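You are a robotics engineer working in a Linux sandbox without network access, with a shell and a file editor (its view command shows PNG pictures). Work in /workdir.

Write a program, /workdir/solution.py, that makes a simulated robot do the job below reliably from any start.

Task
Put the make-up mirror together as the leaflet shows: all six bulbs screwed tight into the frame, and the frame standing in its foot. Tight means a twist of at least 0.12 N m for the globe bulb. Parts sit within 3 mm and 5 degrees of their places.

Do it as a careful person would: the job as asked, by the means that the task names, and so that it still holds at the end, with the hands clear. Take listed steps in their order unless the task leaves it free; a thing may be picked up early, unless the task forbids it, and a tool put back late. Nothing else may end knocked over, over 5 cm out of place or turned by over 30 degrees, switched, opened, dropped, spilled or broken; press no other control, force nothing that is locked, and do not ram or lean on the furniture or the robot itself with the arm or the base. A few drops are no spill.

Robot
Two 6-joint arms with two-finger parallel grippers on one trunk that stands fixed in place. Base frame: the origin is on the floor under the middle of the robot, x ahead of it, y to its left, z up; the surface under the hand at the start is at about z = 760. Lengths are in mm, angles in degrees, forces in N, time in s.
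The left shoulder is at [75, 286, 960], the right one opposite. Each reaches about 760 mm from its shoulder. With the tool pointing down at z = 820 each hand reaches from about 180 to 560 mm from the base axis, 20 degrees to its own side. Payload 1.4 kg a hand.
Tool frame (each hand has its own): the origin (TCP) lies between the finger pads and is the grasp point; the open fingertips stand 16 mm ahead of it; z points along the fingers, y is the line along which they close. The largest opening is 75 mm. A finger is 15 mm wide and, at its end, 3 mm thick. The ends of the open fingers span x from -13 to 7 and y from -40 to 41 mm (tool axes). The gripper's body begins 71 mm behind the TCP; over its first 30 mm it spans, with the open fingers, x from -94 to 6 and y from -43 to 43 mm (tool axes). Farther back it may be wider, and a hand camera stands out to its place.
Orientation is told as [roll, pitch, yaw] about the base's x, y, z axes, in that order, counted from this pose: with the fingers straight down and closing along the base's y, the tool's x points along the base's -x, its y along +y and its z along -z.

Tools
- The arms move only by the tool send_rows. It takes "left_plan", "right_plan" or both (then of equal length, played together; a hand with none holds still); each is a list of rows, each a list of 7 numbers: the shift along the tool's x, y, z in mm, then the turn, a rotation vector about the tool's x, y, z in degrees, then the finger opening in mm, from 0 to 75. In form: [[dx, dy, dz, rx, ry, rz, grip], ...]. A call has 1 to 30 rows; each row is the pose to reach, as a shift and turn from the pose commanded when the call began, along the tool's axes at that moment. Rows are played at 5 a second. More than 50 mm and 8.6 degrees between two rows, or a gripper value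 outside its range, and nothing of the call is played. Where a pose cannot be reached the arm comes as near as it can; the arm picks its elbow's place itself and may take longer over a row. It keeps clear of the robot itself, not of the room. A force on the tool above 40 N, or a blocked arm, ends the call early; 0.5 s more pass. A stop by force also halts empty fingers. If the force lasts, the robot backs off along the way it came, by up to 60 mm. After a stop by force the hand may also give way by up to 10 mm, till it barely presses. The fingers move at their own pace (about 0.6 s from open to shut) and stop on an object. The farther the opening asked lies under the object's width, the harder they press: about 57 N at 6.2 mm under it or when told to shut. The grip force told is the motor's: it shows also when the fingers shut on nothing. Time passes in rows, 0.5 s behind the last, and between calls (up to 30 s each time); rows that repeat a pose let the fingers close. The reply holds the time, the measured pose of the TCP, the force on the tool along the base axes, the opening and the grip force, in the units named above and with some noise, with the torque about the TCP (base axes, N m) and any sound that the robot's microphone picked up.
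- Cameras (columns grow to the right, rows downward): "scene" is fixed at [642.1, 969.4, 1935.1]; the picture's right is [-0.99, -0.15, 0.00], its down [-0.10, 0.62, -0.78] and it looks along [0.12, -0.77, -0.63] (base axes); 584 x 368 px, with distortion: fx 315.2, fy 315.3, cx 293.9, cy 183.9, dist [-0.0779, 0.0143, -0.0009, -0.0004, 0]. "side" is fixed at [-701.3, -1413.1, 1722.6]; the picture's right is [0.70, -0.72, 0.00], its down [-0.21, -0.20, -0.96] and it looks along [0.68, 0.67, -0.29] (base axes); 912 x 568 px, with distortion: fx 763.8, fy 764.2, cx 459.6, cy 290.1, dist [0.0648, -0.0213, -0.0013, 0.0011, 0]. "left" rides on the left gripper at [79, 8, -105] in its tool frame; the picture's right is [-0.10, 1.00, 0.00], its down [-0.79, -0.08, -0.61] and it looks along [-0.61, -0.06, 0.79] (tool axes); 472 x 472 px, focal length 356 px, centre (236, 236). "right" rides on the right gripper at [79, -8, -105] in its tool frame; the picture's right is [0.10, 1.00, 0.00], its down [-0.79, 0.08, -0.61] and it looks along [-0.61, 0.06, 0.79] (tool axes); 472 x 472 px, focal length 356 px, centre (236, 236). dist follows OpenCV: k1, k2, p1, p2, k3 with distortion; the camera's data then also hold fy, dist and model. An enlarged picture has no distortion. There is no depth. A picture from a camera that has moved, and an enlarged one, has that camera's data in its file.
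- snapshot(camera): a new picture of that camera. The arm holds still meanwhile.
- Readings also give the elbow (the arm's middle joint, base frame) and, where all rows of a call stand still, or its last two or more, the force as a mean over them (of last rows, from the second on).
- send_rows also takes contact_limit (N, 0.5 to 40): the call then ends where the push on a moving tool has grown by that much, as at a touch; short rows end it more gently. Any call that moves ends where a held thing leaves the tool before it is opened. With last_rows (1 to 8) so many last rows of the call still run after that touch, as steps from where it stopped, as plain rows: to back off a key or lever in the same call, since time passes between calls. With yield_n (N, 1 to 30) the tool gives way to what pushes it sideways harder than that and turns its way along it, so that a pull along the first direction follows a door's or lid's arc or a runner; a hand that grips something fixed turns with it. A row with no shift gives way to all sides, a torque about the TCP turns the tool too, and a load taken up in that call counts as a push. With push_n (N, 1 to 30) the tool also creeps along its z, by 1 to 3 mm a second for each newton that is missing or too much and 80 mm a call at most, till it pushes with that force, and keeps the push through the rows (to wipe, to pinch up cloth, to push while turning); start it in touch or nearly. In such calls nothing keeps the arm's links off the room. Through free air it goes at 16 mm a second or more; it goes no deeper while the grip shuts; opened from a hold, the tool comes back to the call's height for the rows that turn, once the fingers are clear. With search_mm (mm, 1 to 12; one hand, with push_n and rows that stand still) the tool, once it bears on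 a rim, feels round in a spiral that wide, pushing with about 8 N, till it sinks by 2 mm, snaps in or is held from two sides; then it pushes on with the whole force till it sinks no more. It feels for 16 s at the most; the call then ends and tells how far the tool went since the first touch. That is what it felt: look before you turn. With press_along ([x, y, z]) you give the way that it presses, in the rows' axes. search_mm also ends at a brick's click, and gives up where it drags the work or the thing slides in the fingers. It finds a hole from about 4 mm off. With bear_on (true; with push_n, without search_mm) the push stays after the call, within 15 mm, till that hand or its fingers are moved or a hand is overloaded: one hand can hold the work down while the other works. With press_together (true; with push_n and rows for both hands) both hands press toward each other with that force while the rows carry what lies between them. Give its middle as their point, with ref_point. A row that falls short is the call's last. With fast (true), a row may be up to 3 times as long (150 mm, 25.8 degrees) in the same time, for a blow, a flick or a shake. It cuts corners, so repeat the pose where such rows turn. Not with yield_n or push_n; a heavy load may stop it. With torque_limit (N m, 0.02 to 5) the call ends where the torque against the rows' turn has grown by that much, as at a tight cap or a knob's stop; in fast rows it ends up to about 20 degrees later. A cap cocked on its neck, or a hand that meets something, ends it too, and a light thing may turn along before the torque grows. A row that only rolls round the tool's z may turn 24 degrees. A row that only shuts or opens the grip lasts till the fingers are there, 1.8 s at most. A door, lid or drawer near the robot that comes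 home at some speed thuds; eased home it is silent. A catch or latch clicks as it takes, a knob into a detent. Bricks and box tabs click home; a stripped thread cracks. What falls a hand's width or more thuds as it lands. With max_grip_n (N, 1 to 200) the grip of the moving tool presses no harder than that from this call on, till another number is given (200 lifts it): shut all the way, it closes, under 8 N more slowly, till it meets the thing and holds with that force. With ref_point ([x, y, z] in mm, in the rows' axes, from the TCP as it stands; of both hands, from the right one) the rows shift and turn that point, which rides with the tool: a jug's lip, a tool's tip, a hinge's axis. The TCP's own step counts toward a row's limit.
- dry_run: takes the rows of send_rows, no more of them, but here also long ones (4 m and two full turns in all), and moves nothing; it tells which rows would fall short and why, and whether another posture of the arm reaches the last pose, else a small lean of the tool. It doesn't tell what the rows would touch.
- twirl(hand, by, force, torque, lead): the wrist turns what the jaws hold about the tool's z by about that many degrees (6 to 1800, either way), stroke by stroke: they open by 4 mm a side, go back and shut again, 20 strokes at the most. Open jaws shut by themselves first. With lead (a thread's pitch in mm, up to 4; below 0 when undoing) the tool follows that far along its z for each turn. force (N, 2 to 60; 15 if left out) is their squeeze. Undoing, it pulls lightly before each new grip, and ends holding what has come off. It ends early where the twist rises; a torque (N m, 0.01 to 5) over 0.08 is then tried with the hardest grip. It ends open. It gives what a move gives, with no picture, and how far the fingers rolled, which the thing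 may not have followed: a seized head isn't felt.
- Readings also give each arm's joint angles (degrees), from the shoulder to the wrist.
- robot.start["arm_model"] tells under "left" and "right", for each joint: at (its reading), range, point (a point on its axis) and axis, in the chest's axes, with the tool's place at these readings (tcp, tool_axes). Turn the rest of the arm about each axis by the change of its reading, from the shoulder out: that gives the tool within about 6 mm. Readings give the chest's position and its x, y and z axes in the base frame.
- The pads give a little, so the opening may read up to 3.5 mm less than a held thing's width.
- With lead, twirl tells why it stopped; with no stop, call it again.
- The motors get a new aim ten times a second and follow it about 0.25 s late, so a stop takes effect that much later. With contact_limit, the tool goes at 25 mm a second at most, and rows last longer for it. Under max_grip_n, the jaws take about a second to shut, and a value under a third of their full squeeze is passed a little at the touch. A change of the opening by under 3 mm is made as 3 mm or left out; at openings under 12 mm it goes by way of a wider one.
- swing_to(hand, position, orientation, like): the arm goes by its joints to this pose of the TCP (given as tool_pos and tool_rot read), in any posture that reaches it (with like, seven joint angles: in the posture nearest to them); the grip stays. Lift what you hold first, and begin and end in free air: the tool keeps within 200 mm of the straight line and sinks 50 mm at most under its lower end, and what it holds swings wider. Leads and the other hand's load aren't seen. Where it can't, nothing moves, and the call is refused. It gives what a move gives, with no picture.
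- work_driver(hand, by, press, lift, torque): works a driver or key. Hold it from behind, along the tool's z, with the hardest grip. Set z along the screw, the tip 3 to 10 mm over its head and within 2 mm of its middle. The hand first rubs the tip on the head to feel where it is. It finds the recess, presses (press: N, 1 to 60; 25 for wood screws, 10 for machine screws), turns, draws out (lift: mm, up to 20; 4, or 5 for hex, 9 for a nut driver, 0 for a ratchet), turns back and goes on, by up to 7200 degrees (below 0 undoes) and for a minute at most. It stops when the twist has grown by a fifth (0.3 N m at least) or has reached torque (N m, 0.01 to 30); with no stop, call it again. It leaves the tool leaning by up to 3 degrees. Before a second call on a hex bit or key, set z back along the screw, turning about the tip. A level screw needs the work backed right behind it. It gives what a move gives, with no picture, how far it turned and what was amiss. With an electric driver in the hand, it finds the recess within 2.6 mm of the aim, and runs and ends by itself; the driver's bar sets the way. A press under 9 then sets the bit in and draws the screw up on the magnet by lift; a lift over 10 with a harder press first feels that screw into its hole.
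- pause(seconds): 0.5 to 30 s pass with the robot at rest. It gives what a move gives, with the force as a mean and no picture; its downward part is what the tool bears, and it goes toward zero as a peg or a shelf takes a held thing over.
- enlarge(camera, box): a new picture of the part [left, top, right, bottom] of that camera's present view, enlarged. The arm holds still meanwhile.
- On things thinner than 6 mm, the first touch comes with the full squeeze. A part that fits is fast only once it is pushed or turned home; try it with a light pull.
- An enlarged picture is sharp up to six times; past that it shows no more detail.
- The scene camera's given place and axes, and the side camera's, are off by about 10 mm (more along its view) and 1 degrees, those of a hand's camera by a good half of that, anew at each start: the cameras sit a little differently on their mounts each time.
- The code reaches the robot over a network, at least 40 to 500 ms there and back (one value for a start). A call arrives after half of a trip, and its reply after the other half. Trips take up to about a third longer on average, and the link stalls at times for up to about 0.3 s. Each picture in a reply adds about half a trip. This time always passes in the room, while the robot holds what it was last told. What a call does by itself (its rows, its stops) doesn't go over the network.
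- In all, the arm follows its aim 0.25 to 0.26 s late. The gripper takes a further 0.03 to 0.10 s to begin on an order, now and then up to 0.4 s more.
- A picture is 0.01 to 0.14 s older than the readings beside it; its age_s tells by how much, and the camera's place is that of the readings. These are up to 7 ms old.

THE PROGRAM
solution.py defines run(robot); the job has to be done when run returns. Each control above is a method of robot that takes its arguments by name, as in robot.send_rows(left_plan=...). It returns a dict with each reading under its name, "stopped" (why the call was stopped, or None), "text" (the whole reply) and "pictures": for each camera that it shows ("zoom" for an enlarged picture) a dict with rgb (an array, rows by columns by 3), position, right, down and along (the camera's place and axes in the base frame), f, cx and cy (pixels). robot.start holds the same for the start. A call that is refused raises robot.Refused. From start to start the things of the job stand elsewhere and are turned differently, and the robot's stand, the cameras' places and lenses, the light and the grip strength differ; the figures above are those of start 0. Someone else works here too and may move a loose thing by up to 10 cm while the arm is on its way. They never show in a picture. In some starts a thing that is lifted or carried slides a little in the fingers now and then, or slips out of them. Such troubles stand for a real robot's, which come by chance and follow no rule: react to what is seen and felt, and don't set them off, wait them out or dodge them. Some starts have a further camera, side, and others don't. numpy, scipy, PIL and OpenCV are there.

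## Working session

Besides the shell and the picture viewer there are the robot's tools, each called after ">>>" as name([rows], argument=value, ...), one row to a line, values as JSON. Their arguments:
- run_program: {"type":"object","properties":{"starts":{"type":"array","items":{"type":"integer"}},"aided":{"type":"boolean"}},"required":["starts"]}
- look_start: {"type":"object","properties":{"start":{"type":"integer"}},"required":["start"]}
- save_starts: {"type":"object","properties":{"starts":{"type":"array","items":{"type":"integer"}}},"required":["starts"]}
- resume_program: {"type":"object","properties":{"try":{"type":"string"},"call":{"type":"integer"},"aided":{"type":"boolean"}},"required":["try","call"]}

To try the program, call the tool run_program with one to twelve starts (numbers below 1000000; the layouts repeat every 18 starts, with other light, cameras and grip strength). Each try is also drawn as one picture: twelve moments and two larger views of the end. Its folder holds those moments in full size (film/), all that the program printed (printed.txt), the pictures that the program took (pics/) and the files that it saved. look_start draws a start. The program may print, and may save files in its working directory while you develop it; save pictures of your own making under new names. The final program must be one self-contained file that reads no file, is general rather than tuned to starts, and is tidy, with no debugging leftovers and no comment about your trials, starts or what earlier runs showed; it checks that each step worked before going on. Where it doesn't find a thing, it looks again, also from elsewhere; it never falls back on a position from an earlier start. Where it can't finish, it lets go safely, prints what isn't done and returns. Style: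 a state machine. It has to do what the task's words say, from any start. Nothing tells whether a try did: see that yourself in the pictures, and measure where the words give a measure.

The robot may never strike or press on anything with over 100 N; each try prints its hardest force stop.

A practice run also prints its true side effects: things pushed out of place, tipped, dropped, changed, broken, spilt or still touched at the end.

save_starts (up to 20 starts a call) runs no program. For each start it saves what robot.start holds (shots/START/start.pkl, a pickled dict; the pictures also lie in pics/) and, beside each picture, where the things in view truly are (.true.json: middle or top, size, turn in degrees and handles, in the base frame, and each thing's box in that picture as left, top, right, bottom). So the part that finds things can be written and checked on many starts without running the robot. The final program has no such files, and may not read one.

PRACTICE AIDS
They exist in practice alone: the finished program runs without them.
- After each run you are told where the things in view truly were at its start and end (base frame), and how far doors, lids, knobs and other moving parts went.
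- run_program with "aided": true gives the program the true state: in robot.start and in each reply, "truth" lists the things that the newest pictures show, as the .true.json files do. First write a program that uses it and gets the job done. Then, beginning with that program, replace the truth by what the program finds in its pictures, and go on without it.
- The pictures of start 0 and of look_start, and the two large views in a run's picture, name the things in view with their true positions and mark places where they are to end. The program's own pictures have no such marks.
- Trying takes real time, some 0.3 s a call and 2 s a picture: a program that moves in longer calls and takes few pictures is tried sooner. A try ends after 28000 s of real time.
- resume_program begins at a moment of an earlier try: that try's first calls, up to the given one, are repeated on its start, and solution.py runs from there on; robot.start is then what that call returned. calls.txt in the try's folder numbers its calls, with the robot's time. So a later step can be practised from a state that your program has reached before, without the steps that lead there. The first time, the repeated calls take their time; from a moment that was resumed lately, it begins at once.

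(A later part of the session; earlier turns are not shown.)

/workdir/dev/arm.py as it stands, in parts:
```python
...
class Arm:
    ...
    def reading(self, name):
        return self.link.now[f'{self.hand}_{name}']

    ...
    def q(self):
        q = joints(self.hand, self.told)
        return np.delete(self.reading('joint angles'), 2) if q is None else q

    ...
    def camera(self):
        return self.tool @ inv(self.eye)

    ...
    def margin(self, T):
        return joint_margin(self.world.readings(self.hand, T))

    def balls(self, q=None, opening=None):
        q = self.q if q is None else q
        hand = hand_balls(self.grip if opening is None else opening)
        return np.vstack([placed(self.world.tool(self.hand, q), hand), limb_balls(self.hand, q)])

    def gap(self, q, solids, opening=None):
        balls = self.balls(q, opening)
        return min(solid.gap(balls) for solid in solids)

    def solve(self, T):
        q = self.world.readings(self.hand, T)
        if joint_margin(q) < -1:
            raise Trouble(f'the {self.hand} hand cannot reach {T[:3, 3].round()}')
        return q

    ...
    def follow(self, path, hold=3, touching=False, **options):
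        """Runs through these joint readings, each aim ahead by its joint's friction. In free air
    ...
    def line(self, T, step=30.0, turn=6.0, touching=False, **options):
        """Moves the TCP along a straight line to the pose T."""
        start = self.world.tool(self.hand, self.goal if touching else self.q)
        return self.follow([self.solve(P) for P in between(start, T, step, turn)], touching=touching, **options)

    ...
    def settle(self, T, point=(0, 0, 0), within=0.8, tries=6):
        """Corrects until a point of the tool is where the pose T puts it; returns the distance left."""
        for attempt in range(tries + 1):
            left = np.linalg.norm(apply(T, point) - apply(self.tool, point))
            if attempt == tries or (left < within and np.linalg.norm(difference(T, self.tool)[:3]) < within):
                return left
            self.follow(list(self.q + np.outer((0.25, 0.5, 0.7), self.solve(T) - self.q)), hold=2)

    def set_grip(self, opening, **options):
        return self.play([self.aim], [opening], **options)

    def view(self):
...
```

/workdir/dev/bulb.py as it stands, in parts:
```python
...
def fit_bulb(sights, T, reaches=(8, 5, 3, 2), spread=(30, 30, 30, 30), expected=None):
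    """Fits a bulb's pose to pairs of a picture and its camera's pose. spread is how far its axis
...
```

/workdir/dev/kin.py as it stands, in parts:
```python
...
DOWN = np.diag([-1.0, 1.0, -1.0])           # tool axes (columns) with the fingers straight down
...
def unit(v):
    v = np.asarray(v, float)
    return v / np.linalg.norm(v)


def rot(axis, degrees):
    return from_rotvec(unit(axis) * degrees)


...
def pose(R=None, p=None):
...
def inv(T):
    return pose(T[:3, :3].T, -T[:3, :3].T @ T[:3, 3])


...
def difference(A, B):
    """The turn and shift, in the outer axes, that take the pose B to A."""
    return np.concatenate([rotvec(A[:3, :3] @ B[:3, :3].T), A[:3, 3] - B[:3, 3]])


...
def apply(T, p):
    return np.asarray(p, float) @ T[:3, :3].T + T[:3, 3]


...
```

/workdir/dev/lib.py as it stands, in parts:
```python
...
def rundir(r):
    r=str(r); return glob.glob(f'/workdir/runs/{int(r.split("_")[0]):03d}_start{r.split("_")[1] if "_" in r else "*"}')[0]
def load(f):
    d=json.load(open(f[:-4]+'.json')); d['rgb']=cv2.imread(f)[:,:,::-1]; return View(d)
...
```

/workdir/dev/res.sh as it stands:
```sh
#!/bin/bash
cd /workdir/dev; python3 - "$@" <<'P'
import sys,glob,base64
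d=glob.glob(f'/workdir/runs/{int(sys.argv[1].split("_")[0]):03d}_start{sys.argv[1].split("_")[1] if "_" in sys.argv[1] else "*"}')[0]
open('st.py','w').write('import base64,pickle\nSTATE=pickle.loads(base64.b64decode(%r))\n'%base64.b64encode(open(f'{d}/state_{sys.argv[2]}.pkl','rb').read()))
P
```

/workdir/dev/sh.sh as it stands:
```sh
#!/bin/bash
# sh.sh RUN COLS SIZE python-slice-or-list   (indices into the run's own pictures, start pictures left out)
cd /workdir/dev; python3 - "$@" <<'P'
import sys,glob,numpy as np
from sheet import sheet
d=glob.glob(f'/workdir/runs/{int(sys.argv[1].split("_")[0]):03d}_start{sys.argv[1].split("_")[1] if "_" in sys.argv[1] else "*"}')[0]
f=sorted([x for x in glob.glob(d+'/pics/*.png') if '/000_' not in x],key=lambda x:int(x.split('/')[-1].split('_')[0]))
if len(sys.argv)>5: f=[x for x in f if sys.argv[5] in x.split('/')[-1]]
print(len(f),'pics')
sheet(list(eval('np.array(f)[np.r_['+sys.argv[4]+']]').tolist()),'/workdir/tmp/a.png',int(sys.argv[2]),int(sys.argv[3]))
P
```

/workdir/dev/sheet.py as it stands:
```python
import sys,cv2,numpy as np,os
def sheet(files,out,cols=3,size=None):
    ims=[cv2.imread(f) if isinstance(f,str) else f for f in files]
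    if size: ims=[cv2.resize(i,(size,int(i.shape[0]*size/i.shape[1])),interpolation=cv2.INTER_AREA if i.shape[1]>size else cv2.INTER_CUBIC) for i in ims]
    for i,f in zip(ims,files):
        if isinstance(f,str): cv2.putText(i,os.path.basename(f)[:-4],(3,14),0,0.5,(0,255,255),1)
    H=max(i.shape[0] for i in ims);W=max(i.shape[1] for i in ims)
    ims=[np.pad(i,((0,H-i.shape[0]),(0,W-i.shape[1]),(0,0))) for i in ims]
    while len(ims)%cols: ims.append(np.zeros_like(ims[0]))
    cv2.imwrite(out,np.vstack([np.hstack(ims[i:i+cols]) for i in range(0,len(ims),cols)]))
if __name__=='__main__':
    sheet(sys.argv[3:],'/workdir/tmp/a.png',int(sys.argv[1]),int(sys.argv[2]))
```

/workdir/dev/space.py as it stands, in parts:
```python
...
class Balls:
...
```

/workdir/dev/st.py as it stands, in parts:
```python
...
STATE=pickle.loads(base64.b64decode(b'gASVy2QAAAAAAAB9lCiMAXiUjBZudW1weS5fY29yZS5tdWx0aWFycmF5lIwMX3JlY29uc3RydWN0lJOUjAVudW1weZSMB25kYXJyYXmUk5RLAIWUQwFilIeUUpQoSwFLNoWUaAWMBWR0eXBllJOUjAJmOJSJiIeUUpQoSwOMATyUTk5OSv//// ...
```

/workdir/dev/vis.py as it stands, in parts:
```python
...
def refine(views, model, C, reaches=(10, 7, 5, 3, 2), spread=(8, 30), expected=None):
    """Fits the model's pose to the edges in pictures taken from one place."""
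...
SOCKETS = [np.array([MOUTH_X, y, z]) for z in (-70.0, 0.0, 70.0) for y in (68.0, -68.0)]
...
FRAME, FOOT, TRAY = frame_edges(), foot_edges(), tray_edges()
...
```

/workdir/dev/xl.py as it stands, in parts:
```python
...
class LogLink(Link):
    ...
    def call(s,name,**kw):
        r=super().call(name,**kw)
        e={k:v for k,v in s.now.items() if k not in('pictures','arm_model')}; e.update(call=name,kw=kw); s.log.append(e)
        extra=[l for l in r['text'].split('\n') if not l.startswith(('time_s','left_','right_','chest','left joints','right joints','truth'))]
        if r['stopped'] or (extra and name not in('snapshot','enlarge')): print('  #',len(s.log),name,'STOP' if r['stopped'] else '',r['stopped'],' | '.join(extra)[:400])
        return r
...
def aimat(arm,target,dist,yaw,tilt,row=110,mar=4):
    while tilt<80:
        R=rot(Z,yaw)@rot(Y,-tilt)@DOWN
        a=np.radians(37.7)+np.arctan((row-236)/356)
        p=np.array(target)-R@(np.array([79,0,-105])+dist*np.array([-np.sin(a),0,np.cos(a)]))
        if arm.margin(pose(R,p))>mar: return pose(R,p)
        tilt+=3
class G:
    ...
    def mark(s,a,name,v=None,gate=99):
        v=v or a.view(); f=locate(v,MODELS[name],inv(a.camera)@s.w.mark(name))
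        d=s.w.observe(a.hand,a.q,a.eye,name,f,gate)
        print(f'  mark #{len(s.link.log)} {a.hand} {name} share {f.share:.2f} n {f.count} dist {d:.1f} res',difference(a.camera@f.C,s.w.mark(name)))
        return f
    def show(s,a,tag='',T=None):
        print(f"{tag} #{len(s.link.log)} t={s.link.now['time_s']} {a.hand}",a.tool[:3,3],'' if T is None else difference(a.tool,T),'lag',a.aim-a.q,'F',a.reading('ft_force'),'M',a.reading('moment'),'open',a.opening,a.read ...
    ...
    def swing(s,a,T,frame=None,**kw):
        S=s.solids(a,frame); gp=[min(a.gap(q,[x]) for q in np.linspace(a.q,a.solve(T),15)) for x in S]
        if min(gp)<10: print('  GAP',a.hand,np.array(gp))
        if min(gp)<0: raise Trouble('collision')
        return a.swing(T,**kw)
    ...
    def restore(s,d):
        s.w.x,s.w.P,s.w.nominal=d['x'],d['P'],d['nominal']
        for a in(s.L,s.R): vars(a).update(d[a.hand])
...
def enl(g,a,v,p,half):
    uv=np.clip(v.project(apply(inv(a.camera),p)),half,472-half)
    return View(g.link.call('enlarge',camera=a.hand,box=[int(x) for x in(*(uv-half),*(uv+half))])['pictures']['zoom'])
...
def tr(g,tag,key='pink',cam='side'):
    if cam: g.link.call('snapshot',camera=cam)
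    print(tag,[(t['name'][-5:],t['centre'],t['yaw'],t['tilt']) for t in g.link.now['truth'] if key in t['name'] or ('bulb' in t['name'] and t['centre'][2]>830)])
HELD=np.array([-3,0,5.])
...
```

View /workdir/tmp/a.png

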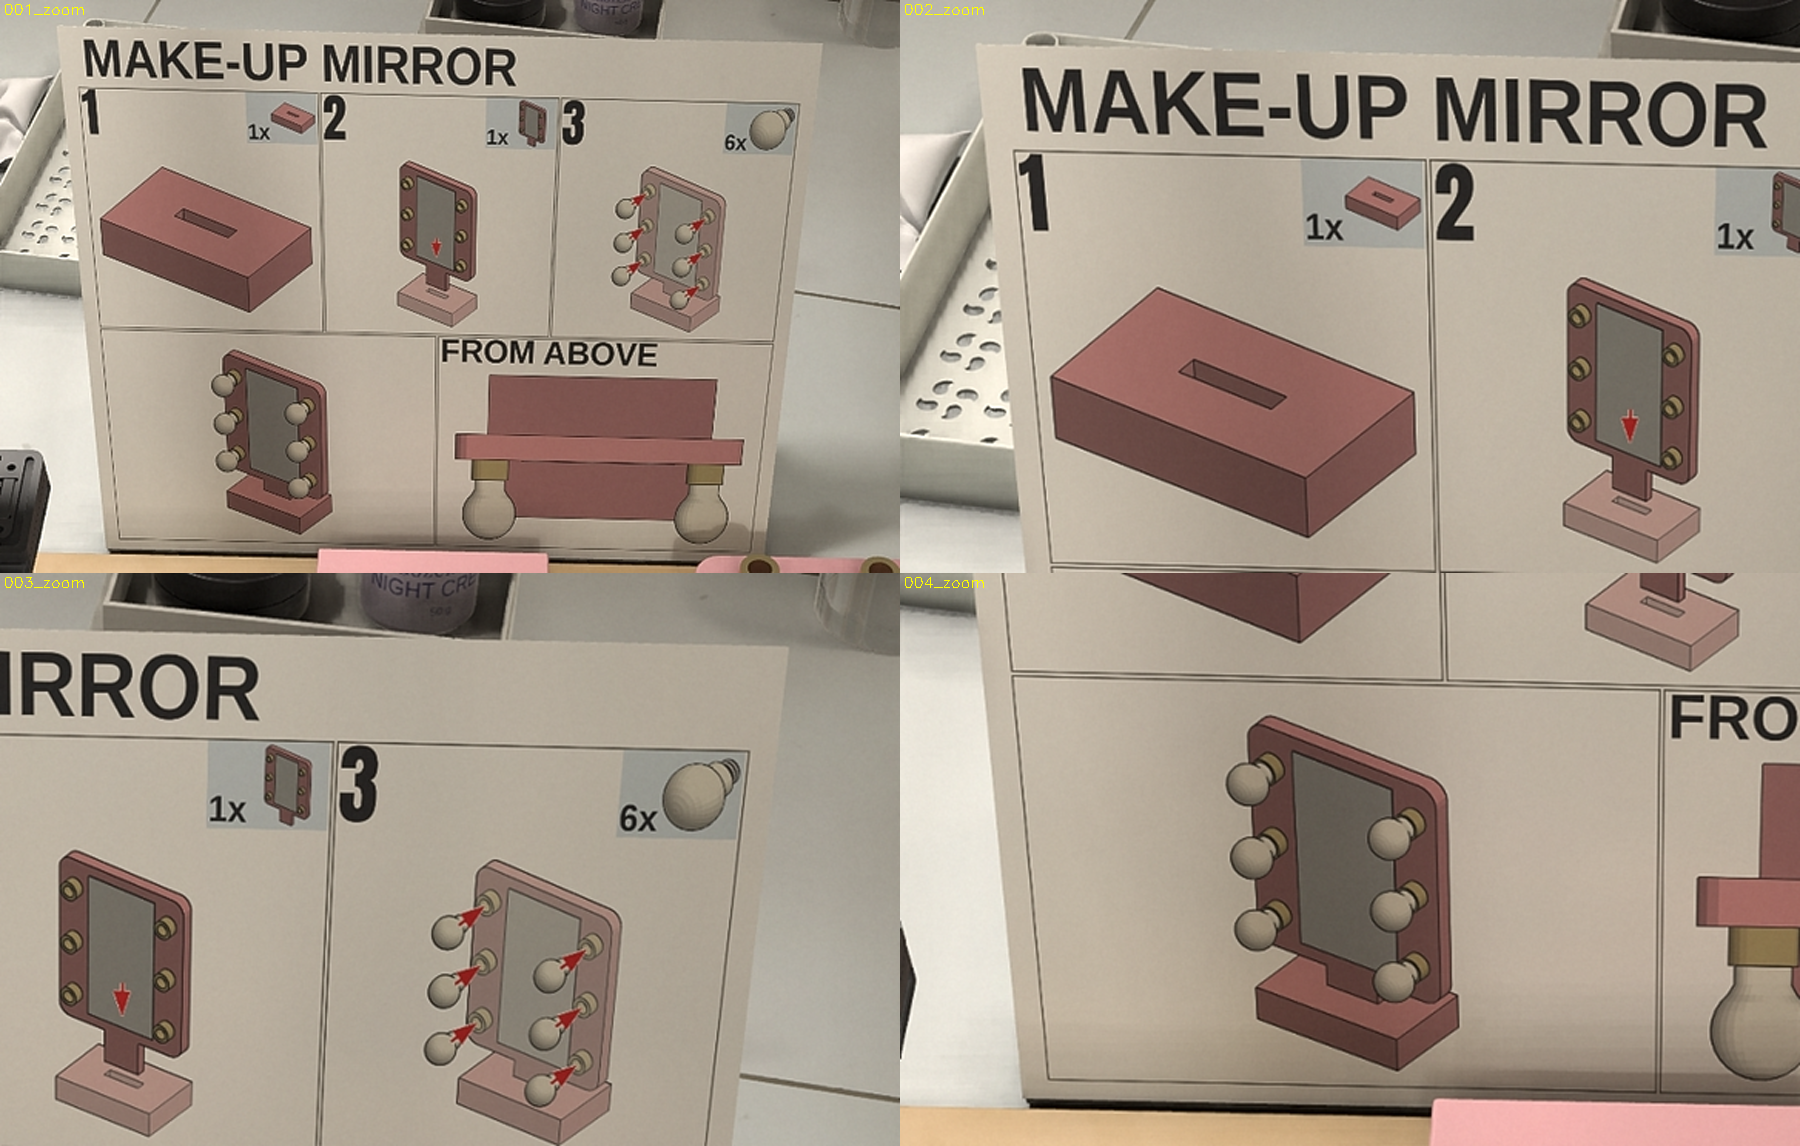

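```bash
cd /workdir/dev; ./res.sh 17 end; python3 - <<'P'
import pickle
a=pickle.load(open('/workdir/runs/017_start0/state_turned.pkl','rb')); print(a['HB'])
P
cat > e10.py <<'P'
def main(g):
    L,R,w=g.L,g.R,g.w
    g.restore(STATE); F=w.mark('frame'); sock=SOCKETS[0]
    L.aim=L.q.copy(); L.way*=0; L.goal=L.q
    L.link.call('send_rows',left_plan=[[0,0,0,0,0,0,44]])
    g.swing(R,aimat(R,apply(F,sock-[20,0,0]),400,72,45,row=110),F); g.mark(R,'frame')
    print(g.link.now['text'][:1500])
P
tail -20 ../runs/017_start0/calls.txt
```

```text
[[ 1.05089713e-02  9.18700337e-01 -3.94815466e-01 -3.25673319e+00]
 [-9.99506530e-01 -2.03758088e-03 -3.13455594e-02 -5.35371973e-01]
 [-2.96016445e-02  3.94950046e-01  9.18225573e-01  7.34404664e+00]
 [ 0.00000000e+00  0.00000000e+00  0.00000000e+00  1.00000000e+00]]
157 209.9 s snapshot
158 210.1 s enlarge
159 210.4 s snapshot
160 212.2 s send_rows
161 212.4 s snapshot
162 212.6 s enlarge
163 212.9 s snapshot
164 214.9 s send_rows
165 215.0 s snapshot
166 215.2 s enlarge
167 215.5 s snapshot
168 218.9 s send_rows
169 219.0 s snapshot
170 219.2 s enlarge
171 221.3 s send_rows
172 221.4 s snapshot
173 221.7 s enlarge
174 222.9 s send_rows
175 223.0 s snapshot
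176 223.2 s enlarge
```

```bash
cd /workdir/dev; ./res.sh 17 pushed; cat > e10.py <<'P'
def main(g):
    L,R,w=g.L,g.R,g.w
    g.restore(STATE); F=w.mark('frame'); sock=SOCKETS[0]; HB=STATE['HB']
    g.swing(R,aimat(R,apply(F,sock-[20,0,0]),420,70,45,row=110),F); g.mark(R,'frame',gate=0)
    def at(out,roll,dy=0,dz=0):
        Bm=F@pose(rot(X,roll),sock+[-out,dy,dz])
        z=HB[:3,2]; y=unit(Y-z*z[1])
        return Bm@inv(pose(np.column_stack([z,y,np.cross(z,y)]),HB[:3,3]))
    for r in range(-80,81,10): print(r,round(L.margin(at(27,r))),round(L.gap(L.solve(at(27,r)),[Balls(R.balls())])) if L.margin(at(27,r))>0 else None,end='; ')
    print()
    def globe():
        v=L.view(); B,s1,_=fit_bulb([(v,inv(L.eye))],HB,spread=(.1,9,9,9)); return B[:3,3]
    out=27.
    for k in range(12):
        L.follow([L.solve(at(out,r)) for r in np.linspace(-45,40,15)[1:]],touching=True); g.show(L,f'turn{k}',at(out,40))
        L.set_grip(44)
        v=R.view(); z=enl(g,R,v,apply(F,sock-[18,0,0]),45); tr(g,'',cam=None)
        p=globe(); b=apply(inv(F)@L.tool,p)-sock; print('  globe in hand',p,'in frame',b)
        L.follow([L.solve(at(-b[0],r,b[1],b[2])) for r in np.linspace(40,-45,13)[1:]])
        p=globe(); b=apply(inv(F)@L.tool,p)-sock; print('  globe in hand',p,'in frame',b)
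        out=-b[0]; L.settle(at(out,-45,b[1],b[2]),HB[:3,3],.8,2)
        L.set_grip(0,max_grip_n=12); g.show(L,'shut',at(out,-45))
        out-=1
P
./mk.sh kin.py vis.py bulb.py space.py world.py arm.py xl.py st.py e10.py
```

```text
(no output)
```

>>> resume_program(try="017_start0", call=167, aided=true)

```text
start 0: the program ran to its end; ended at 388 s after 119 calls; force stops 0; side effects: glam bulb0 is still touched; picture: runs/018_start0/film.png
truly, at the start (base frame, mm): pink mirror frame middle [415.0, -308.0, 818.0], turned 180.0 degrees; globe bulb middle [417.0, 321.0, 782.0], turned 10.0 degrees; globe bulb middle [315.0, 122.0, 783.0], turned -58.0 degrees; globe bulb middle [320.0, 279.0, 785.0], turned 38.0 degrees; globe bulb middle [499.0, 134.0, 783.0], turned 52.0 degrees; globe bulb middle [381.0, -57.0, 786.0], turned 96.0 degrees; globe bulb middle [317.0, -59.0, 786.0], turned -93.0 degrees; mirror kit board middle [415.0, -70.0, 782.0], turned -90.0 degrees; pink mirror foot middle [475.0, -70.0, 785.0], turned -90.0 degrees; mirror kit leaflet middle [643.0, -70.0, 893.0], turned -90.0 degrees
truly, at the end (base frame, mm): pink mirror frame middle [464.0, -65.0, 905.0], turned -88.0 degrees; globe bulb middle [435.0, 2.0, 856.0], turned -87.0 degrees; globe bulb middle [315.0, 122.0, 783.0], turned -58.0 degrees; globe bulb middle [320.0, 279.0, 785.0], turned 38.0 degrees; globe bulb middle [499.0, 134.0, 783.0], turned 52.0 degrees; globe bulb middle [382.0, -57.0, 786.0], turned 96.0 degrees; globe bulb middle [317.0, -59.0, 786.0], turned -93.0 degrees; mirror kit board middle [415.0, -70.0, 782.0], turned -90.0 degrees; pink mirror foot middle [472.0, -66.0, 785.0], turned -88.0 degrees; mirror kit leaflet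 middle [643.0, -70.0, 893.0], turned -90.0 degrees; lipstick cap middle [788.0, -44.0, 806.0], turned 174.0 degrees; lipstick cap middle [787.0, -69.0, 816.0], turned 172.0 degrees; eye pencil middle [769.0, -168.0, 835.0], turned -89.0 degrees; lipstick cap middle [812.0, -47.0, 808.0], turned 169.0 degrees; lip crayon middle [794.0, -167.0, 827.0], turned -91.0 degrees; blusher brush middle [814.0, -171.0, 833.0], turned -89.0 degrees
.0, -2.0, 856.0], -110.0, 91), (' foot', [477.0, -70.0, 785.0], -90.0, 0)]
  globe in hand [-6.69  0.68  5.09] in frame [-25.42  -2.34   2.55]
  globe in hand [-2.02  2.47  8.28] in frame [-22.76   0.48   0.55]
shut #90 t=346.1 left [420.8   -2.15 854.42] [-0.12 -0.22 -0.05 -0.59  0.15  0.21] lag [-0.19  0.3   0.23  0.01 -0.08  0.35] F [0.0, -1.2, 0.7] M [0.16, -0.01, 0.03] open 32.0 14.6
turn9 #91 t=350.1 left [421.    -5.17 857.05] [-0.83 -0.45 -0.3  -1.38 -3.02  2.44] lag [-0.17  1.12 -0.45  0.29  0.19 -0.28] F [-1.9, 4.1, 3.0] M [-0.12, 0.06, -0.08] open 32.0 15.0
 [('frame', [469.0, -70.0, 904.0], -89.0, 90), (' bulb', [440.0, -3.0, 857.0], -89.0, 90), (' foot', [477.0, -70.0, 785.0], -90.0, 0)]
  globe in hand [-3.42  0.18  6.42] in frame [-23.85  -2.5    2.97]
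  globe in hand [-4.4  -1.28  7.76] in frame [-21.97  -0.21   0.83]
shut #99 t=359.0 left [422.18  -2.86 855.53] [-0.3  -0.13  0.06 -0.   -0.56  1.3 ] lag [-0.26  0.47  0.31  0.07 -0.27  0.41] F [-0.1, -0.9, 3.4] M [0.18, 0.07, -0.07] open 32.0 14.1
turn10 #100 t=363.1 left [424.53  -7.84 860.73] [-2.92 -1.33  0.19  1.36 -5.69  6.1 ] lag [-0.05  1.31 -0.11  1.01  0.15 -1.26] F [-1.6, 4.2, 2.2] M [-0.34, -0.01, -0.04] open 32.6 12.0
  # 101 send_rows  None left hand out of reach, approached as far as the arm can: row 1 (row 1: the arm can't take that pose from this posture; short by 0.0 mm and 3.0 degrees)
 [('frame', [466.0, -71.0, 904.0], -90.0, 92), (' bulb', [440.0, -3.0, 856.0], -86.0, 92), (' foot', [477.0, -70.0, 785.0], -90.0, 0)]
  globe in hand [ 3.92 -0.7   5.21] in frame [-24.69  -3.03   2.25]
  globe in hand [3.08 1.29 1.53] in frame [-33.17  -1.7  -12.09]
shut #109 t=373.7 left [413.2   -7.53 848.62] [-1.66 -0.82 -0.33  2.22 -5.14 -5.38] lag [ 0.34 -2.25 -0.34  7.99  1.29 -1.35] F [1.5, -2.3, -0.1] M [-0.04, -0.04, -0.02] open 32.0 14.0
turn11 #110 t=377.8 left [406.61  -8.14 867.5 ] [-3.61  0.83 -1.79 -5.37 -5.89 13.1 ] lag [-0.1   1.98 -2.77  6.73  3.66 -2.51] F [-0.3, 2.3, 0.7] M [-0.17, 0.02, -0.06] open 30.7 7.8
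 [('frame', [463.0, -66.0, 904.0], -88.0, 91), (' bulb', [433.0, 1.0, 856.0], -86.0, 91), (' foot', [472.0, -66.0, 785.0], -88.0, 0)]
  globe in hand [-2.88 -1.94 10.25] in frame [-36.    -1.69  11.67]
  globe in hand [-9.06 -5.12 13.96] in frame [-20.6    4.61   1.47]
shut #119 t=388.2 left [422.07   1.52 854.92] [-0.2   0.02 -0.42 -1.48  3.8   0.66] lag [ 0.03 -2.18 -1.67  6.32  0.82 -1.46] F [-0.7, -0.2, 0.0] M [-0.04, 0.02, -0.01] open 32.0 14.8
KEEP end call 119
```

```bash
cd /workdir/dev; cat ../runs/018_start0/printed.txt | cut -c1-230; ./sh.sh 18 4 400 '0:12' zoom
```

```text
  mark #2 right frame share 0.71 n 293 dist 8.4 res [-0.05  1.33 -0.79  2.98 -1.85 -0.32]
-80 -13 None; -70 -3 None; -60 8 219; -50 19 213; -40 29 204; -30 38 196; -20 43 187; -10 41 173; 0 36 157; 10 31 143; 20 27 129; 30 22 118; 40 17 111; 50 13 108; 60 9 110; 70 4 115; 80 1 128; 
turn0 #3 t=222.0 left [414.6   -4.2  856.26] [-0.04  0.37 -0.46 -2.54 -2.    1.75] lag [-0.3   1.01 -0.26 -1.17  0.45 -0.55] F [-3.6, 5.1, 1.9] M [-0.1, 0.05, -0.1] open 32.0 11.7
 [('frame', [468.0, -71.0, 904.0], -89.0, 91), (' bulb', [433.0, -3.0, 856.0], -90.0, 91), (' foot', [476.0, -70.0, 785.0], -90.0, 0)]
  globe in hand [-3.81  0.93  5.74] in frame [-30.38  -2.43   2.54]
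  globe in hand [-0.1   0.76  6.89] in frame [-28.33  -0.54   0.71]
shut #12 t=232.5 left [415.4   -2.75 854.06] [-0.43  0.2  -0.04 -0.42 -0.4  -0.04] lag [-0.11 -0.13  0.15  0.35 -0.08  0.15] F [-0.2, -1.1, -0.2] M [0.05, -0.04, 0.05] open 32.3 14.0
turn1 #13 t=236.6 left [415.45  -4.99 856.25] [-1.43  0.05 -0.35 -1.36 -2.79  1.75] lag [ 0.    1.   -0.54  0.52  0.83 -0.81] F [-1.7, 4.7, 1.2] M [-0.1, 0.05, 0.0] open 32.3 15.0
 [('frame', [467.0, -70.0, 904.0], -90.0, 91), (' bulb', [434.0, -2.0, 856.0], -88.0, 91), (' foot', [476.0, -70.0, 785.0], -90.0, 0)]
  globe in hand [-3.47 -0.62  4.7 ] in frame [-31.46  -3.03   2.1 ]
  globe in hand [-2.15  0.96 10.16] in frame [-28.34   0.24  -0.43]
shut #22 t=247.3 left [416.63  -2.48 853.9 ] [-0.11 -0.06  0.18  0.82 -0.13 -0.21] lag [-0.32  0.36 -0.33  0.25 -0.57  0.4 ] F [-2.6, 1.2, 1.1] M [0.03, -0.08, 0.04] open 32.6 14.1
turn2 #23 t=251.3 left [416.82  -5.28 856.79] [-1.35  0.11 -0.14  0.02 -3.08  2.3 ] lag [-0.07  0.97 -0.3  -0.06  0.55 -1.08] F [-1.9, 3.7, 1.2] M [-0.15, 0.04, -0.06] open 32.6 14.0
 [('frame', [466.0, -70.0, 904.0], -90.0, 92), (' bulb', [434.0, -3.0, 856.0], 88.0, 92), (' foot', [476.0, -70.0, 785.0], -90.0, 0)]
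  globe in hand [-1.57 -0.72  4.28] in frame [-30.55  -2.85   2.13]
  globe in hand [-4.91 -1.16  8.64] in frame [-27.81   0.29  -0.39]
shut #31 t=259.9 left [416.03  -2.31 854.66] [-0.27 -0.15 -0.04 -0.3   0.04  0.55] lag [-0.16  0.58  0.2  -0.02 -0.07  0.19] F [-0.8, -0.7, 3.5] M [0.07, -0.03, -0.01] open 32.6 15.6
turn3 #32 t=263.9 left [416.91  -4.98 856.89] [-1.08 -0.26 -0.13 -0.42 -2.78  2.38] lag [-0.08  1.02 -0.19 -0.22  0.28 -0.82] F [-1.6, 5.0, 2.8] M [-0.1, 0.05, -0.08] open 32.6 15.2
 [('frame', [466.0, -70.0, 904.0], -90.0, 92), (' bulb', [435.0, -3.0, 856.0], 92.0, 92), (' foot', [476.0, -70.0, 785.0], -90.0, 0)]
  globe in hand [-1.26 -0.61  5.51] in frame [-29.65  -2.36   1.95]
  globe in hand [-4.12 -2.04  8.74] in frame [-27.81  -0.26  -0.69]
shut #41 t=274.2 left [415.82  -2.77 853.57] [-0.29  0.04 -0.11 -0.52 -0.42 -0.55] lag [-0.17  0.62 -0.42 -0.13  0.13  0.04] F [-2.2, 1.2, 3.0] M [0.05, 0.08, 0.04] open 32.3 14.3
turn4 #42 t=278.2 left [416.61  -5.37 856.56] [-1.08 -0.09 -0.39 -0.72 -3.17  2.05] lag [ 0.01  1.14 -0.72  0.3   0.91 -0.65] F [-2.6, 3.3, 2.4] M [-0.11, 0.04, -0.11] open 32.3 13.2
 [('frame', [466.0, -71.0, 904.0], -90.0, 92), (' bulb', [435.0, -3.0, 856.0], -93.0, 92), (' foot', [476.0, -70.0, 785.0], -90.0, 0)]
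  globe in hand [-3.16 -0.44  5.65] in frame [-29.27  -3.12   1.86]
  globe in hand [-3.57  0.83  8.76] in frame [-26.82   0.12  -0.38]
shut #51 t=288.7 left [417.61  -2.8  854.38] [-0.16 -0.11 -0.18  0.29 -0.46  0.25] lag [-0.23  0.06  0.33  0.2  -0.19  0.43] F [-1.2, -0.6, 0.0] M [0.08, -0.03, 0.08] open 32.0 14.8
turn5 #52 t=292.8 left [417.64  -4.72 856.39] [-1.24  0.12 -0.17 -0.68 -2.53  1.86] lag [-0.03  0.84 -0.22 -0.14  0.67 -1.15] F [-1.3, 5.1, 2.5] M [-0.14, 0.04, -0.03] open 32.0 14.2
 [('frame', [466.0, -70.0, 904.0], -90.0, 92), (' bulb', [436.0, -2.0, 856.0], -89.0, 92), (' foot', [476.0, -70.0, 785.0], -90.0, 0)]
  globe in hand [-2.52 -0.54  5.48] in frame [-28.37  -2.49   2.15]
  globe in hand [-3.87 -0.81  8.18] in frame [-25.64   0.54  -0.38]
shut #61 t=303.6 left [418.03  -1.94 853.97] [-0.42 -0.16 -0.1  -0.48  0.38 -0.19] lag [-0.27  0.27  0.19  0.36 -0.29  0.43] F [-1.1, -0.2, 3.1] M [0.14, 0.08, 0.07] open 32.3 15.2
turn6 #62 t=307.7 left [418.71  -4.75 856.95] [-1.59  0.09 -0.21 -0.78 -2.57  2.39] lag [-0.03  1.19 -0.29 -0.41  0.7  -1.05] F [-3.2, 6.1, 1.9] M [-0.23, 0.03, -0.04] open 32.3 15.1
 [('frame', [466.0, -70.0, 904.0], -90.0, 92), (' bulb', [437.0, -2.0, 856.0], 83.0, 92), (' foot', [476.0, -70.0, 785.0], -90.0, 0)]
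  globe in hand [-2.78 -0.19  5.43] in frame [-27.13  -2.13   2.01]
  globe in hand [-4.27 -0.8   7.97] in frame [-24.82   0.54  -0.32]
shut #71 t=318.2 left [419.11  -2.43 853.79] [-0.3  -0.13 -0.14 -0.21 -0.11 -0.38] lag [-0.23 -0.34  0.26  0.46 -0.03  0.2 ] F [0.5, -1.2, -0.3] M [0.01, -0.01, 0.0] open 32.6 14.1
turn7 #72 t=322.2 left [419.53  -4.57 856.59] [-1.01  0.31 -0.28 -0.79 -2.4   2.02] lag [ 0.05  0.91 -0.16 -0.44  0.96 -1.09] F [-1.1, 5.2, 0.9] M [-0.2, -0.02, -0.07] open 32.6 13.4
 [('frame', [466.0, -70.0, 904.0], -90.0, 92), (' bulb', [438.0, -2.0, 856.0], 91.0, 92), (' foot', [476.0, -70.0, 785.0], -90.0, 0)]
  globe in hand [-3.58 -0.75  4.62] in frame [-27.33  -2.6    1.94]
  globe in hand [-2.72  1.84  9.26] in frame [-24.18   0.48  -0.38]
shut #81 t=332.8 left [419.89  -2.04 853.89] [-0.57  0.01 -0.02 -0.08  0.27 -0.3 ] lag [-0.14  0.48  0.13  0.09  0.11  0.21] F [-0.7, 1.9, 1.8] M [0.07, 0.02, 0.02] open 32.6 15.0
turn8 #82 t=336.8 left [420.17  -5.05 857.13] [-1.53 -0.17 -0.23 -0.78 -2.88  2.54] lag [-0.05  1.38 -0.54  0.14  0.78 -0.71] F [-1.7, 3.2, 2.1] M [-0.04, 0.02, 0.04] open 32.6 15.7
 [('frame', [467.0, -70.0, 904.0], -90.0, 91), (' bulb', [439.0, -2.0, 856.0], -110.0, 91), (' foot', [477.0, -70.0, 785.0], -90.0, 0)]
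  globe in hand [-6.69  0.68  5.09] in frame [-25.42  -2.34   2.55]
  globe in hand [-2.02  2.47  8.28] in frame [-22.76   0.48   0.55]
shut #90 t=346.1 left [420.8   -2.15 854.42] [-0.12 -0.22 -0.05 -0.59  0.15  0.21] lag [-0.19  0.3   0.23  0.01 -0.08  0.35] F [0.0, -1.2, 0.7] M [0.16, -0.01, 0.03] open 32.0 14.6
turn9 #91 t=350.1 left [421.    -5.17 857.05] [-0.83 -0.45 -0.3  -1.38 -3.02  2.44] lag [-0.17  1.12 -0.45  0.29  0.19 -0.28] F [-1.9, 4.1, 3.0] M [-0.12, 0.06, -0.08] open 32.0 15.0
 [('frame', [469.0, -70.0, 904.0], -89.0, 90), (' bulb', [440.0, -3.0, 857.0], -89.0, 90), (' foot', [477.0, -70.0, 785.0], -90.0, 0)]
  globe in hand [-3.42  0.18  6.42] in frame [-23.85  -2.5    2.97]
  globe in hand [-4.4  -1.28  7.76] in frame [-21.97  -0.21   0.83]
shut #99 t=359.0 left [422.18  -2.86 855.53] [-0.3  -0.13  0.06 -0.   -0.56  1.3 ] lag [-0.26  0.47  0.31  0.07 -0.27  0.41] F [-0.1, -0.9, 3.4] M [0.18, 0.07, -0.07] open 32.0 14.1
turn10 #100 t=363.1 left [424.53  -7.84 860.73] [-2.92 -1.33  0.19  1.36 -5.69  6.1 ] lag [-0.05  1.31 -0.11  1.01  0.15 -1.26] F [-1.6, 4.2, 2.2] M [-0.34, -0.01, -0.04] open 32.6 12.0
  # 101 send_rows  None left hand out of reach, approached as far as the arm can: row 1 (row 1: the arm can't take that pose from this posture; short by 0.0 mm and 3.0 degrees)
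 [('frame', [466.0, -71.0, 904.0], -90.0, 92), (' bulb', [440.0, -3.0, 856.0], -86.0, 92), (' foot', [477.0, -70.0, 785.0], -90.0, 0)]
  globe in hand [ 3.92 -0.7   5.21] in frame [-24.69  -3.03   2.25]
  globe in hand [3.08 1.29 1.53] in frame [-33.17  -1.7  -12.09]
shut #109 t=373.7 left [413.2   -7.53 848.62] [-1.66 -0.82 -0.33  2.22 -5.14 -5.38] lag [ 0.34 -2.25 -0.34  7.99  1.29 -1.35] F [1.5, -2.3, -0.1] M [-0.04, -0.04, -0.02] open 32.0 14.0
turn11 #110 t=377.8 left [406.61  -8.14 867.5 ] [-3.61  0.83 -1.79 -5.37 -5.89 13.1 ] lag [-0.1   1.98 -2.77  6.73  3.66 -2.51] F [-0.3, 2.3, 0.7] M [-0.17, 0.02, -0.06] open 30.7 7.8
 [('frame', [463.0, -66.0, 904.0], -88.0, 91), (' bulb', [433.0, 1.0, 856.0], -86.0, 91), (' foot', [472.0, -66.0, 785.0], -88.0, 0)]
  globe in hand [-2.88 -1.94 10.25] in frame [-36.    -1.69  11.67]
  globe in hand [-9.06 -5.12 13.96] in frame [-20.6    4.61   1.47]
shut #119 t=388.2 left [422.07   1.52 854.92] [-0.2   0.02 -0.42 -1.48  3.8   0.66] lag [ 0.03 -2.18 -1.67  6.32  0.82 -1.46] F [-0.7, -0.2, 0.0] M [-0.04, 0.02, -0.01] open 32.0 14.8
KEEP end call 119
12 pics
```

View /workdir/tmp/a.png

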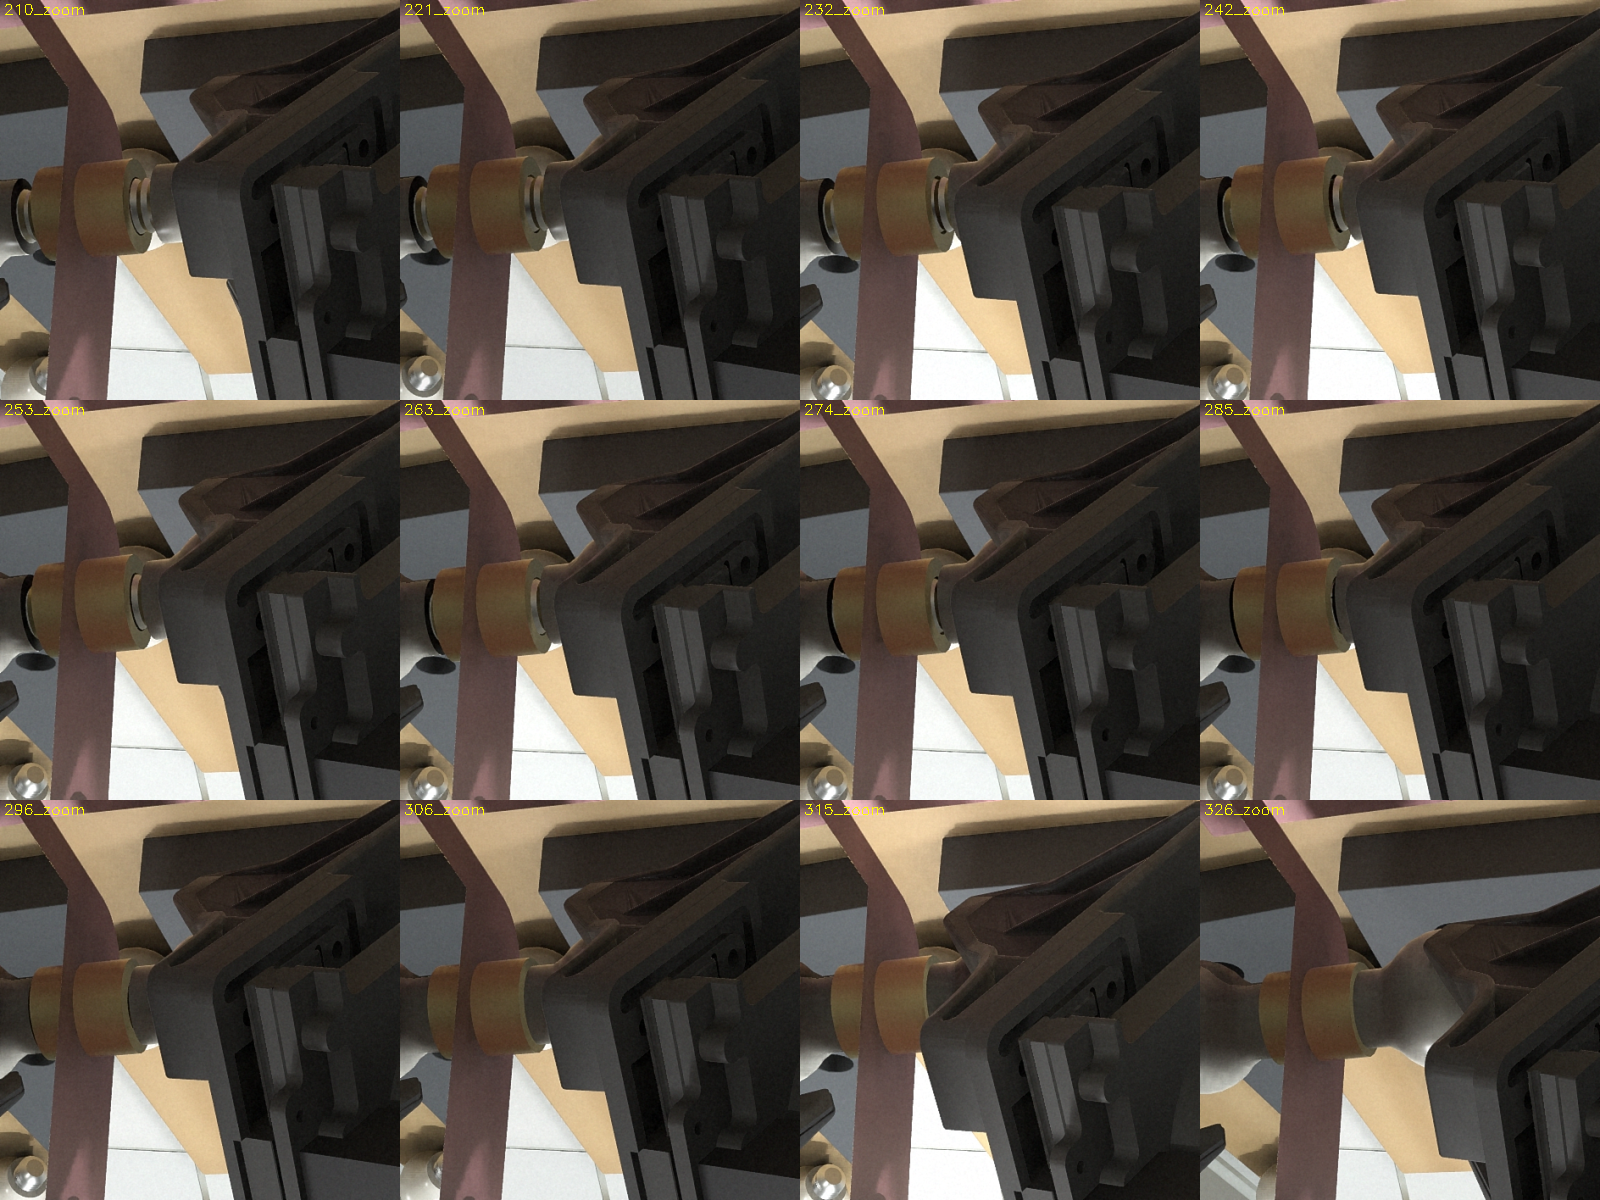

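```bash
cd /workdir/dev; python3 - <<'P'
from lib import *
L=pickle.load(open(rundir(18)+'/log.pkl','rb'))
print(L[0].keys())
for i in (2,81,90,98,99,100,104,105,106,109,110):
    e=L[i]; print(i+1,e['call'],e['left_joint angles'],e['left_tool_pos'],e['left_tool_rot'])
print(L[100]['text'])
print(L[100]['kw'])
import pickle
s=pickle.load(open('/workdir/shots/0/start.pkl','rb')); print(s['arm_model']['left'])
P
```

```text
dict_keys(['stopped', 'text', 'time_s', 'left_tool_pos', 'left_tool_rot', 'left_ft_force', 'left_moment', 'left_opening', 'left_grasp_force', 'left_joint angles', 'left_elbow', 'right_tool_pos', 'right_tool_rot', 'right_ft_force', 'right_moment', 'right_opening', 'right_grasp_force', 'right_joint angles', 'right_elbow', 'chest position', 'chest axes', 'taken', 'truth', 'left_mean force', 'right_mean force', "right joints allow a turn about the tool's z of", 'call', 'kw'])
3 send_rows [60.9, 41.1, 0.0, 101.6, -0.8, 160.2, 13.2] [408.8, -11.9, 864.1] [65.3, -50.3, -53.9]
82 send_rows [60.2, 41.1, 0.0, 101.5, -2.6, 159.8, 12.9] [414.4, -12.6, 865.1] [64.6, -51.8, -53.1]
91 send_rows [60.3, 41.5, 0.0, 101.4, -3.3, 160.2, 11.8] [415.1, -12.6, 865.0] [65.6, -51.4, -53.9]
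99 send_rows [47.0, 29.2, 0.0, 141.1, -64.1, 120.8, 60.0] [418.6, -8.5, 871.9] [-72.5, -37.2, 64.0]
100 send_rows [60.0, 41.1, 0.0, 101.2, -4.1, 160.1, 12.8] [418.7, -15.2, 868.8] [64.7, -53.6, -52.7]
101 send_rows [60.1, 41.0, 0.0, 101.2, -4.1, 160.1, 12.8] [418.2, -15.7, 869.7] [64.7, -53.8, -52.8]
105 send_rows [47.4, 32.0, 0.0, 141.9, -68.2, 120.9, 60.2] [415.2, -8.2, 862.1] [-73.2, -36.7, 64.2]
106 snapshot [47.4, 32.0, 0.0, 141.9, -68.2, 120.9, 60.2] [415.2, -8.2, 862.1] [-73.2, -36.7, 64.2]
107 send_rows [48.2, 31.9, 0.0, 142.1, -68.3, 121.8, 60.5] [411.4, -10.5, 862.1] [-73.3, -36.7, 64.4]
110 send_rows [61.6, 37.5, 0.0, 103.7, 0.0, 158.2, 15.5] [401.2, -16.1, 875.8] [61.3, -52.9, -52.2]
111 send_rows [61.7, 37.6, 0.0, 103.5, 1.4, 159.0, 14.5] [399.9, -11.5, 876.2] [63.3, -50.9, -53.5]
time_s: 364.3
left_tool_pos: [418.2, -15.7, 869.7]
left_tool_rot: [64.7, -53.8, -52.8]
left_ft_force: [-0.4, 1.0, 0.5]
left_mean force: [-0.7, 1.95, 0.5]
left_moment: [-0.05, -0.01, -0.01]
left_opening: 43.8
left_grasp_force: 0.1
left_joint angles: [60.1, 41.0, 0.0, 101.2, -4.1, 160.1, 12.8]
left_elbow: [156.0, 132.1, 1158.9]
left hand out of reach, approached as far as the arm can: row 1 (row 1: the arm can't take that pose from this posture; short by 0.0 mm and 3.0 degrees)
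right_tool_pos: [353.0, -231.8, 1026.4]
right_tool_rot: [0.2, -44.4, 69.6]
right_ft_force: [-0.7, 0.2, 0.2]
right_mean force: [-0.43, 0.47, -0.01]
right_moment: [-0.03, -0.01, -0.03]
right_opening: 74.9
right_grasp_force: 0.1
right_joint angles: [-2.5, -6.1, 0.0, 104.3, 65.3, 48.2, -65.9]
right_elbow: [52.0, -300.0, 1223.1]
left joints allow a turn about the tool's z of: [130.0, -100.0]
chest position: [0.1, -0.0, 960.0]
chest axes: [[1.0, 0.0, 0.0], [0.0, 1.0, 0.0], [0.0, 0.0, 1.0]]
{'left_plan': [[0.0, 0.0, 0.0, 0.0, 0.0, 0.0, 44.0]]}
{'at': [42.58, 13.68, 0.0, 85.43, 80.45, 89.42, 42.21], 'range': [[-148.0, 173.0], [-88.0, 118.0], [0.0, 0.0], [2.0, 175.0], [-88.0, 88.0], [2.0, 178.0], [-118.0, 118.0]], 'point': [[60.0, 300.0, -40.9], [74.7, 286.4, 0.0], [74.7, 286.4, 0.0], [120.7, 244.2, 256.5], [305.8, 74.1, 277.0], [335.3, 47.0, 203.3], [306.2, 73.3, 167.7]], 'axis': [[0.0, 0.0, -1.0], [0.6767, 0.7363, 0.0], [0.0, 0.0, 0.0], [0.6767, 0.7363, 0.0], [0.6767, 0.7363, 0.0], [0.7363, -0.6767, 0.0077], [0.0011, 0.0126, 0.9999]], 'slides': [False, False, False, False, False, False, False], 'tcp': [262.0, 71.9, 36.7], 'tool_axes': [[-1.0, 0.0065, 0.0011], [0.0065, 0.9999, -0.0126], [-0.0011, -0.0126, -0.9999]]}
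```

```bash
cd /workdir/dev
./res.sh 17 pushed; cat > e11.py <<'P'
def main(g):
    L,R,w=g.L,g.R,g.w
    g.restore(STATE); F=w.mark('frame'); sock=SOCKETS[0]; HB=STATE['HB']
    for a in (L,R):
        q=a.q; r=g.link.call('swing_to',hand=a.hand,position=a.reading('tool_pos'),orientation=a.reading('tool_rot')); a.aim=q; a.goal=q; a.way=a.way*0; g.show(a,'sync')
    L.grip=44.
    def at(p,roll,alpha=28):
        Rm=F[:3,:3]@rot(X,roll)@rot(Y,alpha-90)@DOWN
        return pose(Rm,p-Rm@HELD)
    def globe():
        v=L.view(); B,s1,_=fit_bulb([(v,inv(L.eye))],HB,spread=(.1,9,9,9)); return apply(L.tool,B[:3,3])
    def frame(tag):
        v=R.view(); f=refine([v],FRAME,inv(R.camera)@F); o=refine([v],FOOT,inv(R.camera)@w.mark('foot'))
        print('   ',tag,'frame',difference(R.camera@f.C,F),f'{f.share:.2f} foot',difference(R.camera@o.C,w.mark('foot')),f'{o.share:.2f}')
    p=globe()
    frame('rest')
    for grip in (0,4,4,6,6,0,8,8,12,12,0,20):
        L.line(at(p,-50),turn=6.5); p=globe(); L.settle(at(p,-50),HELD,.8,2)
        if grip: L.set_grip(0,max_grip_n=grip)
        print('GRIP',grip,L.opening,L.reading('grasp_force'))
        for r0 in (-50,-30,-10):
            L.follow([L.solve(at(p,r)) for r in np.linspace(r0,r0+20,5)[1:]],touching=True,hold=2); g.show(L,f'  r{r0+20}',at(p,r0+20))
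        frame('end')
        L.set_grip(44); g.show(L,'  open',at(p,10))
    tr(g,'',cam=None)
P
./mk.sh kin.py vis.py bulb.py space.py world.py arm.py xl.py st.py e11.py; sed -n '260,266p' ../runs/018_start0/calls.txt
```

```text
260 351.3 s snapshot
261 351.5 s enlarge
262 351.7 s snapshot
263 355.5 s send_rows
264 355.6 s snapshot
265 357.3 s send_rows
266 359.0 s send_rows
```

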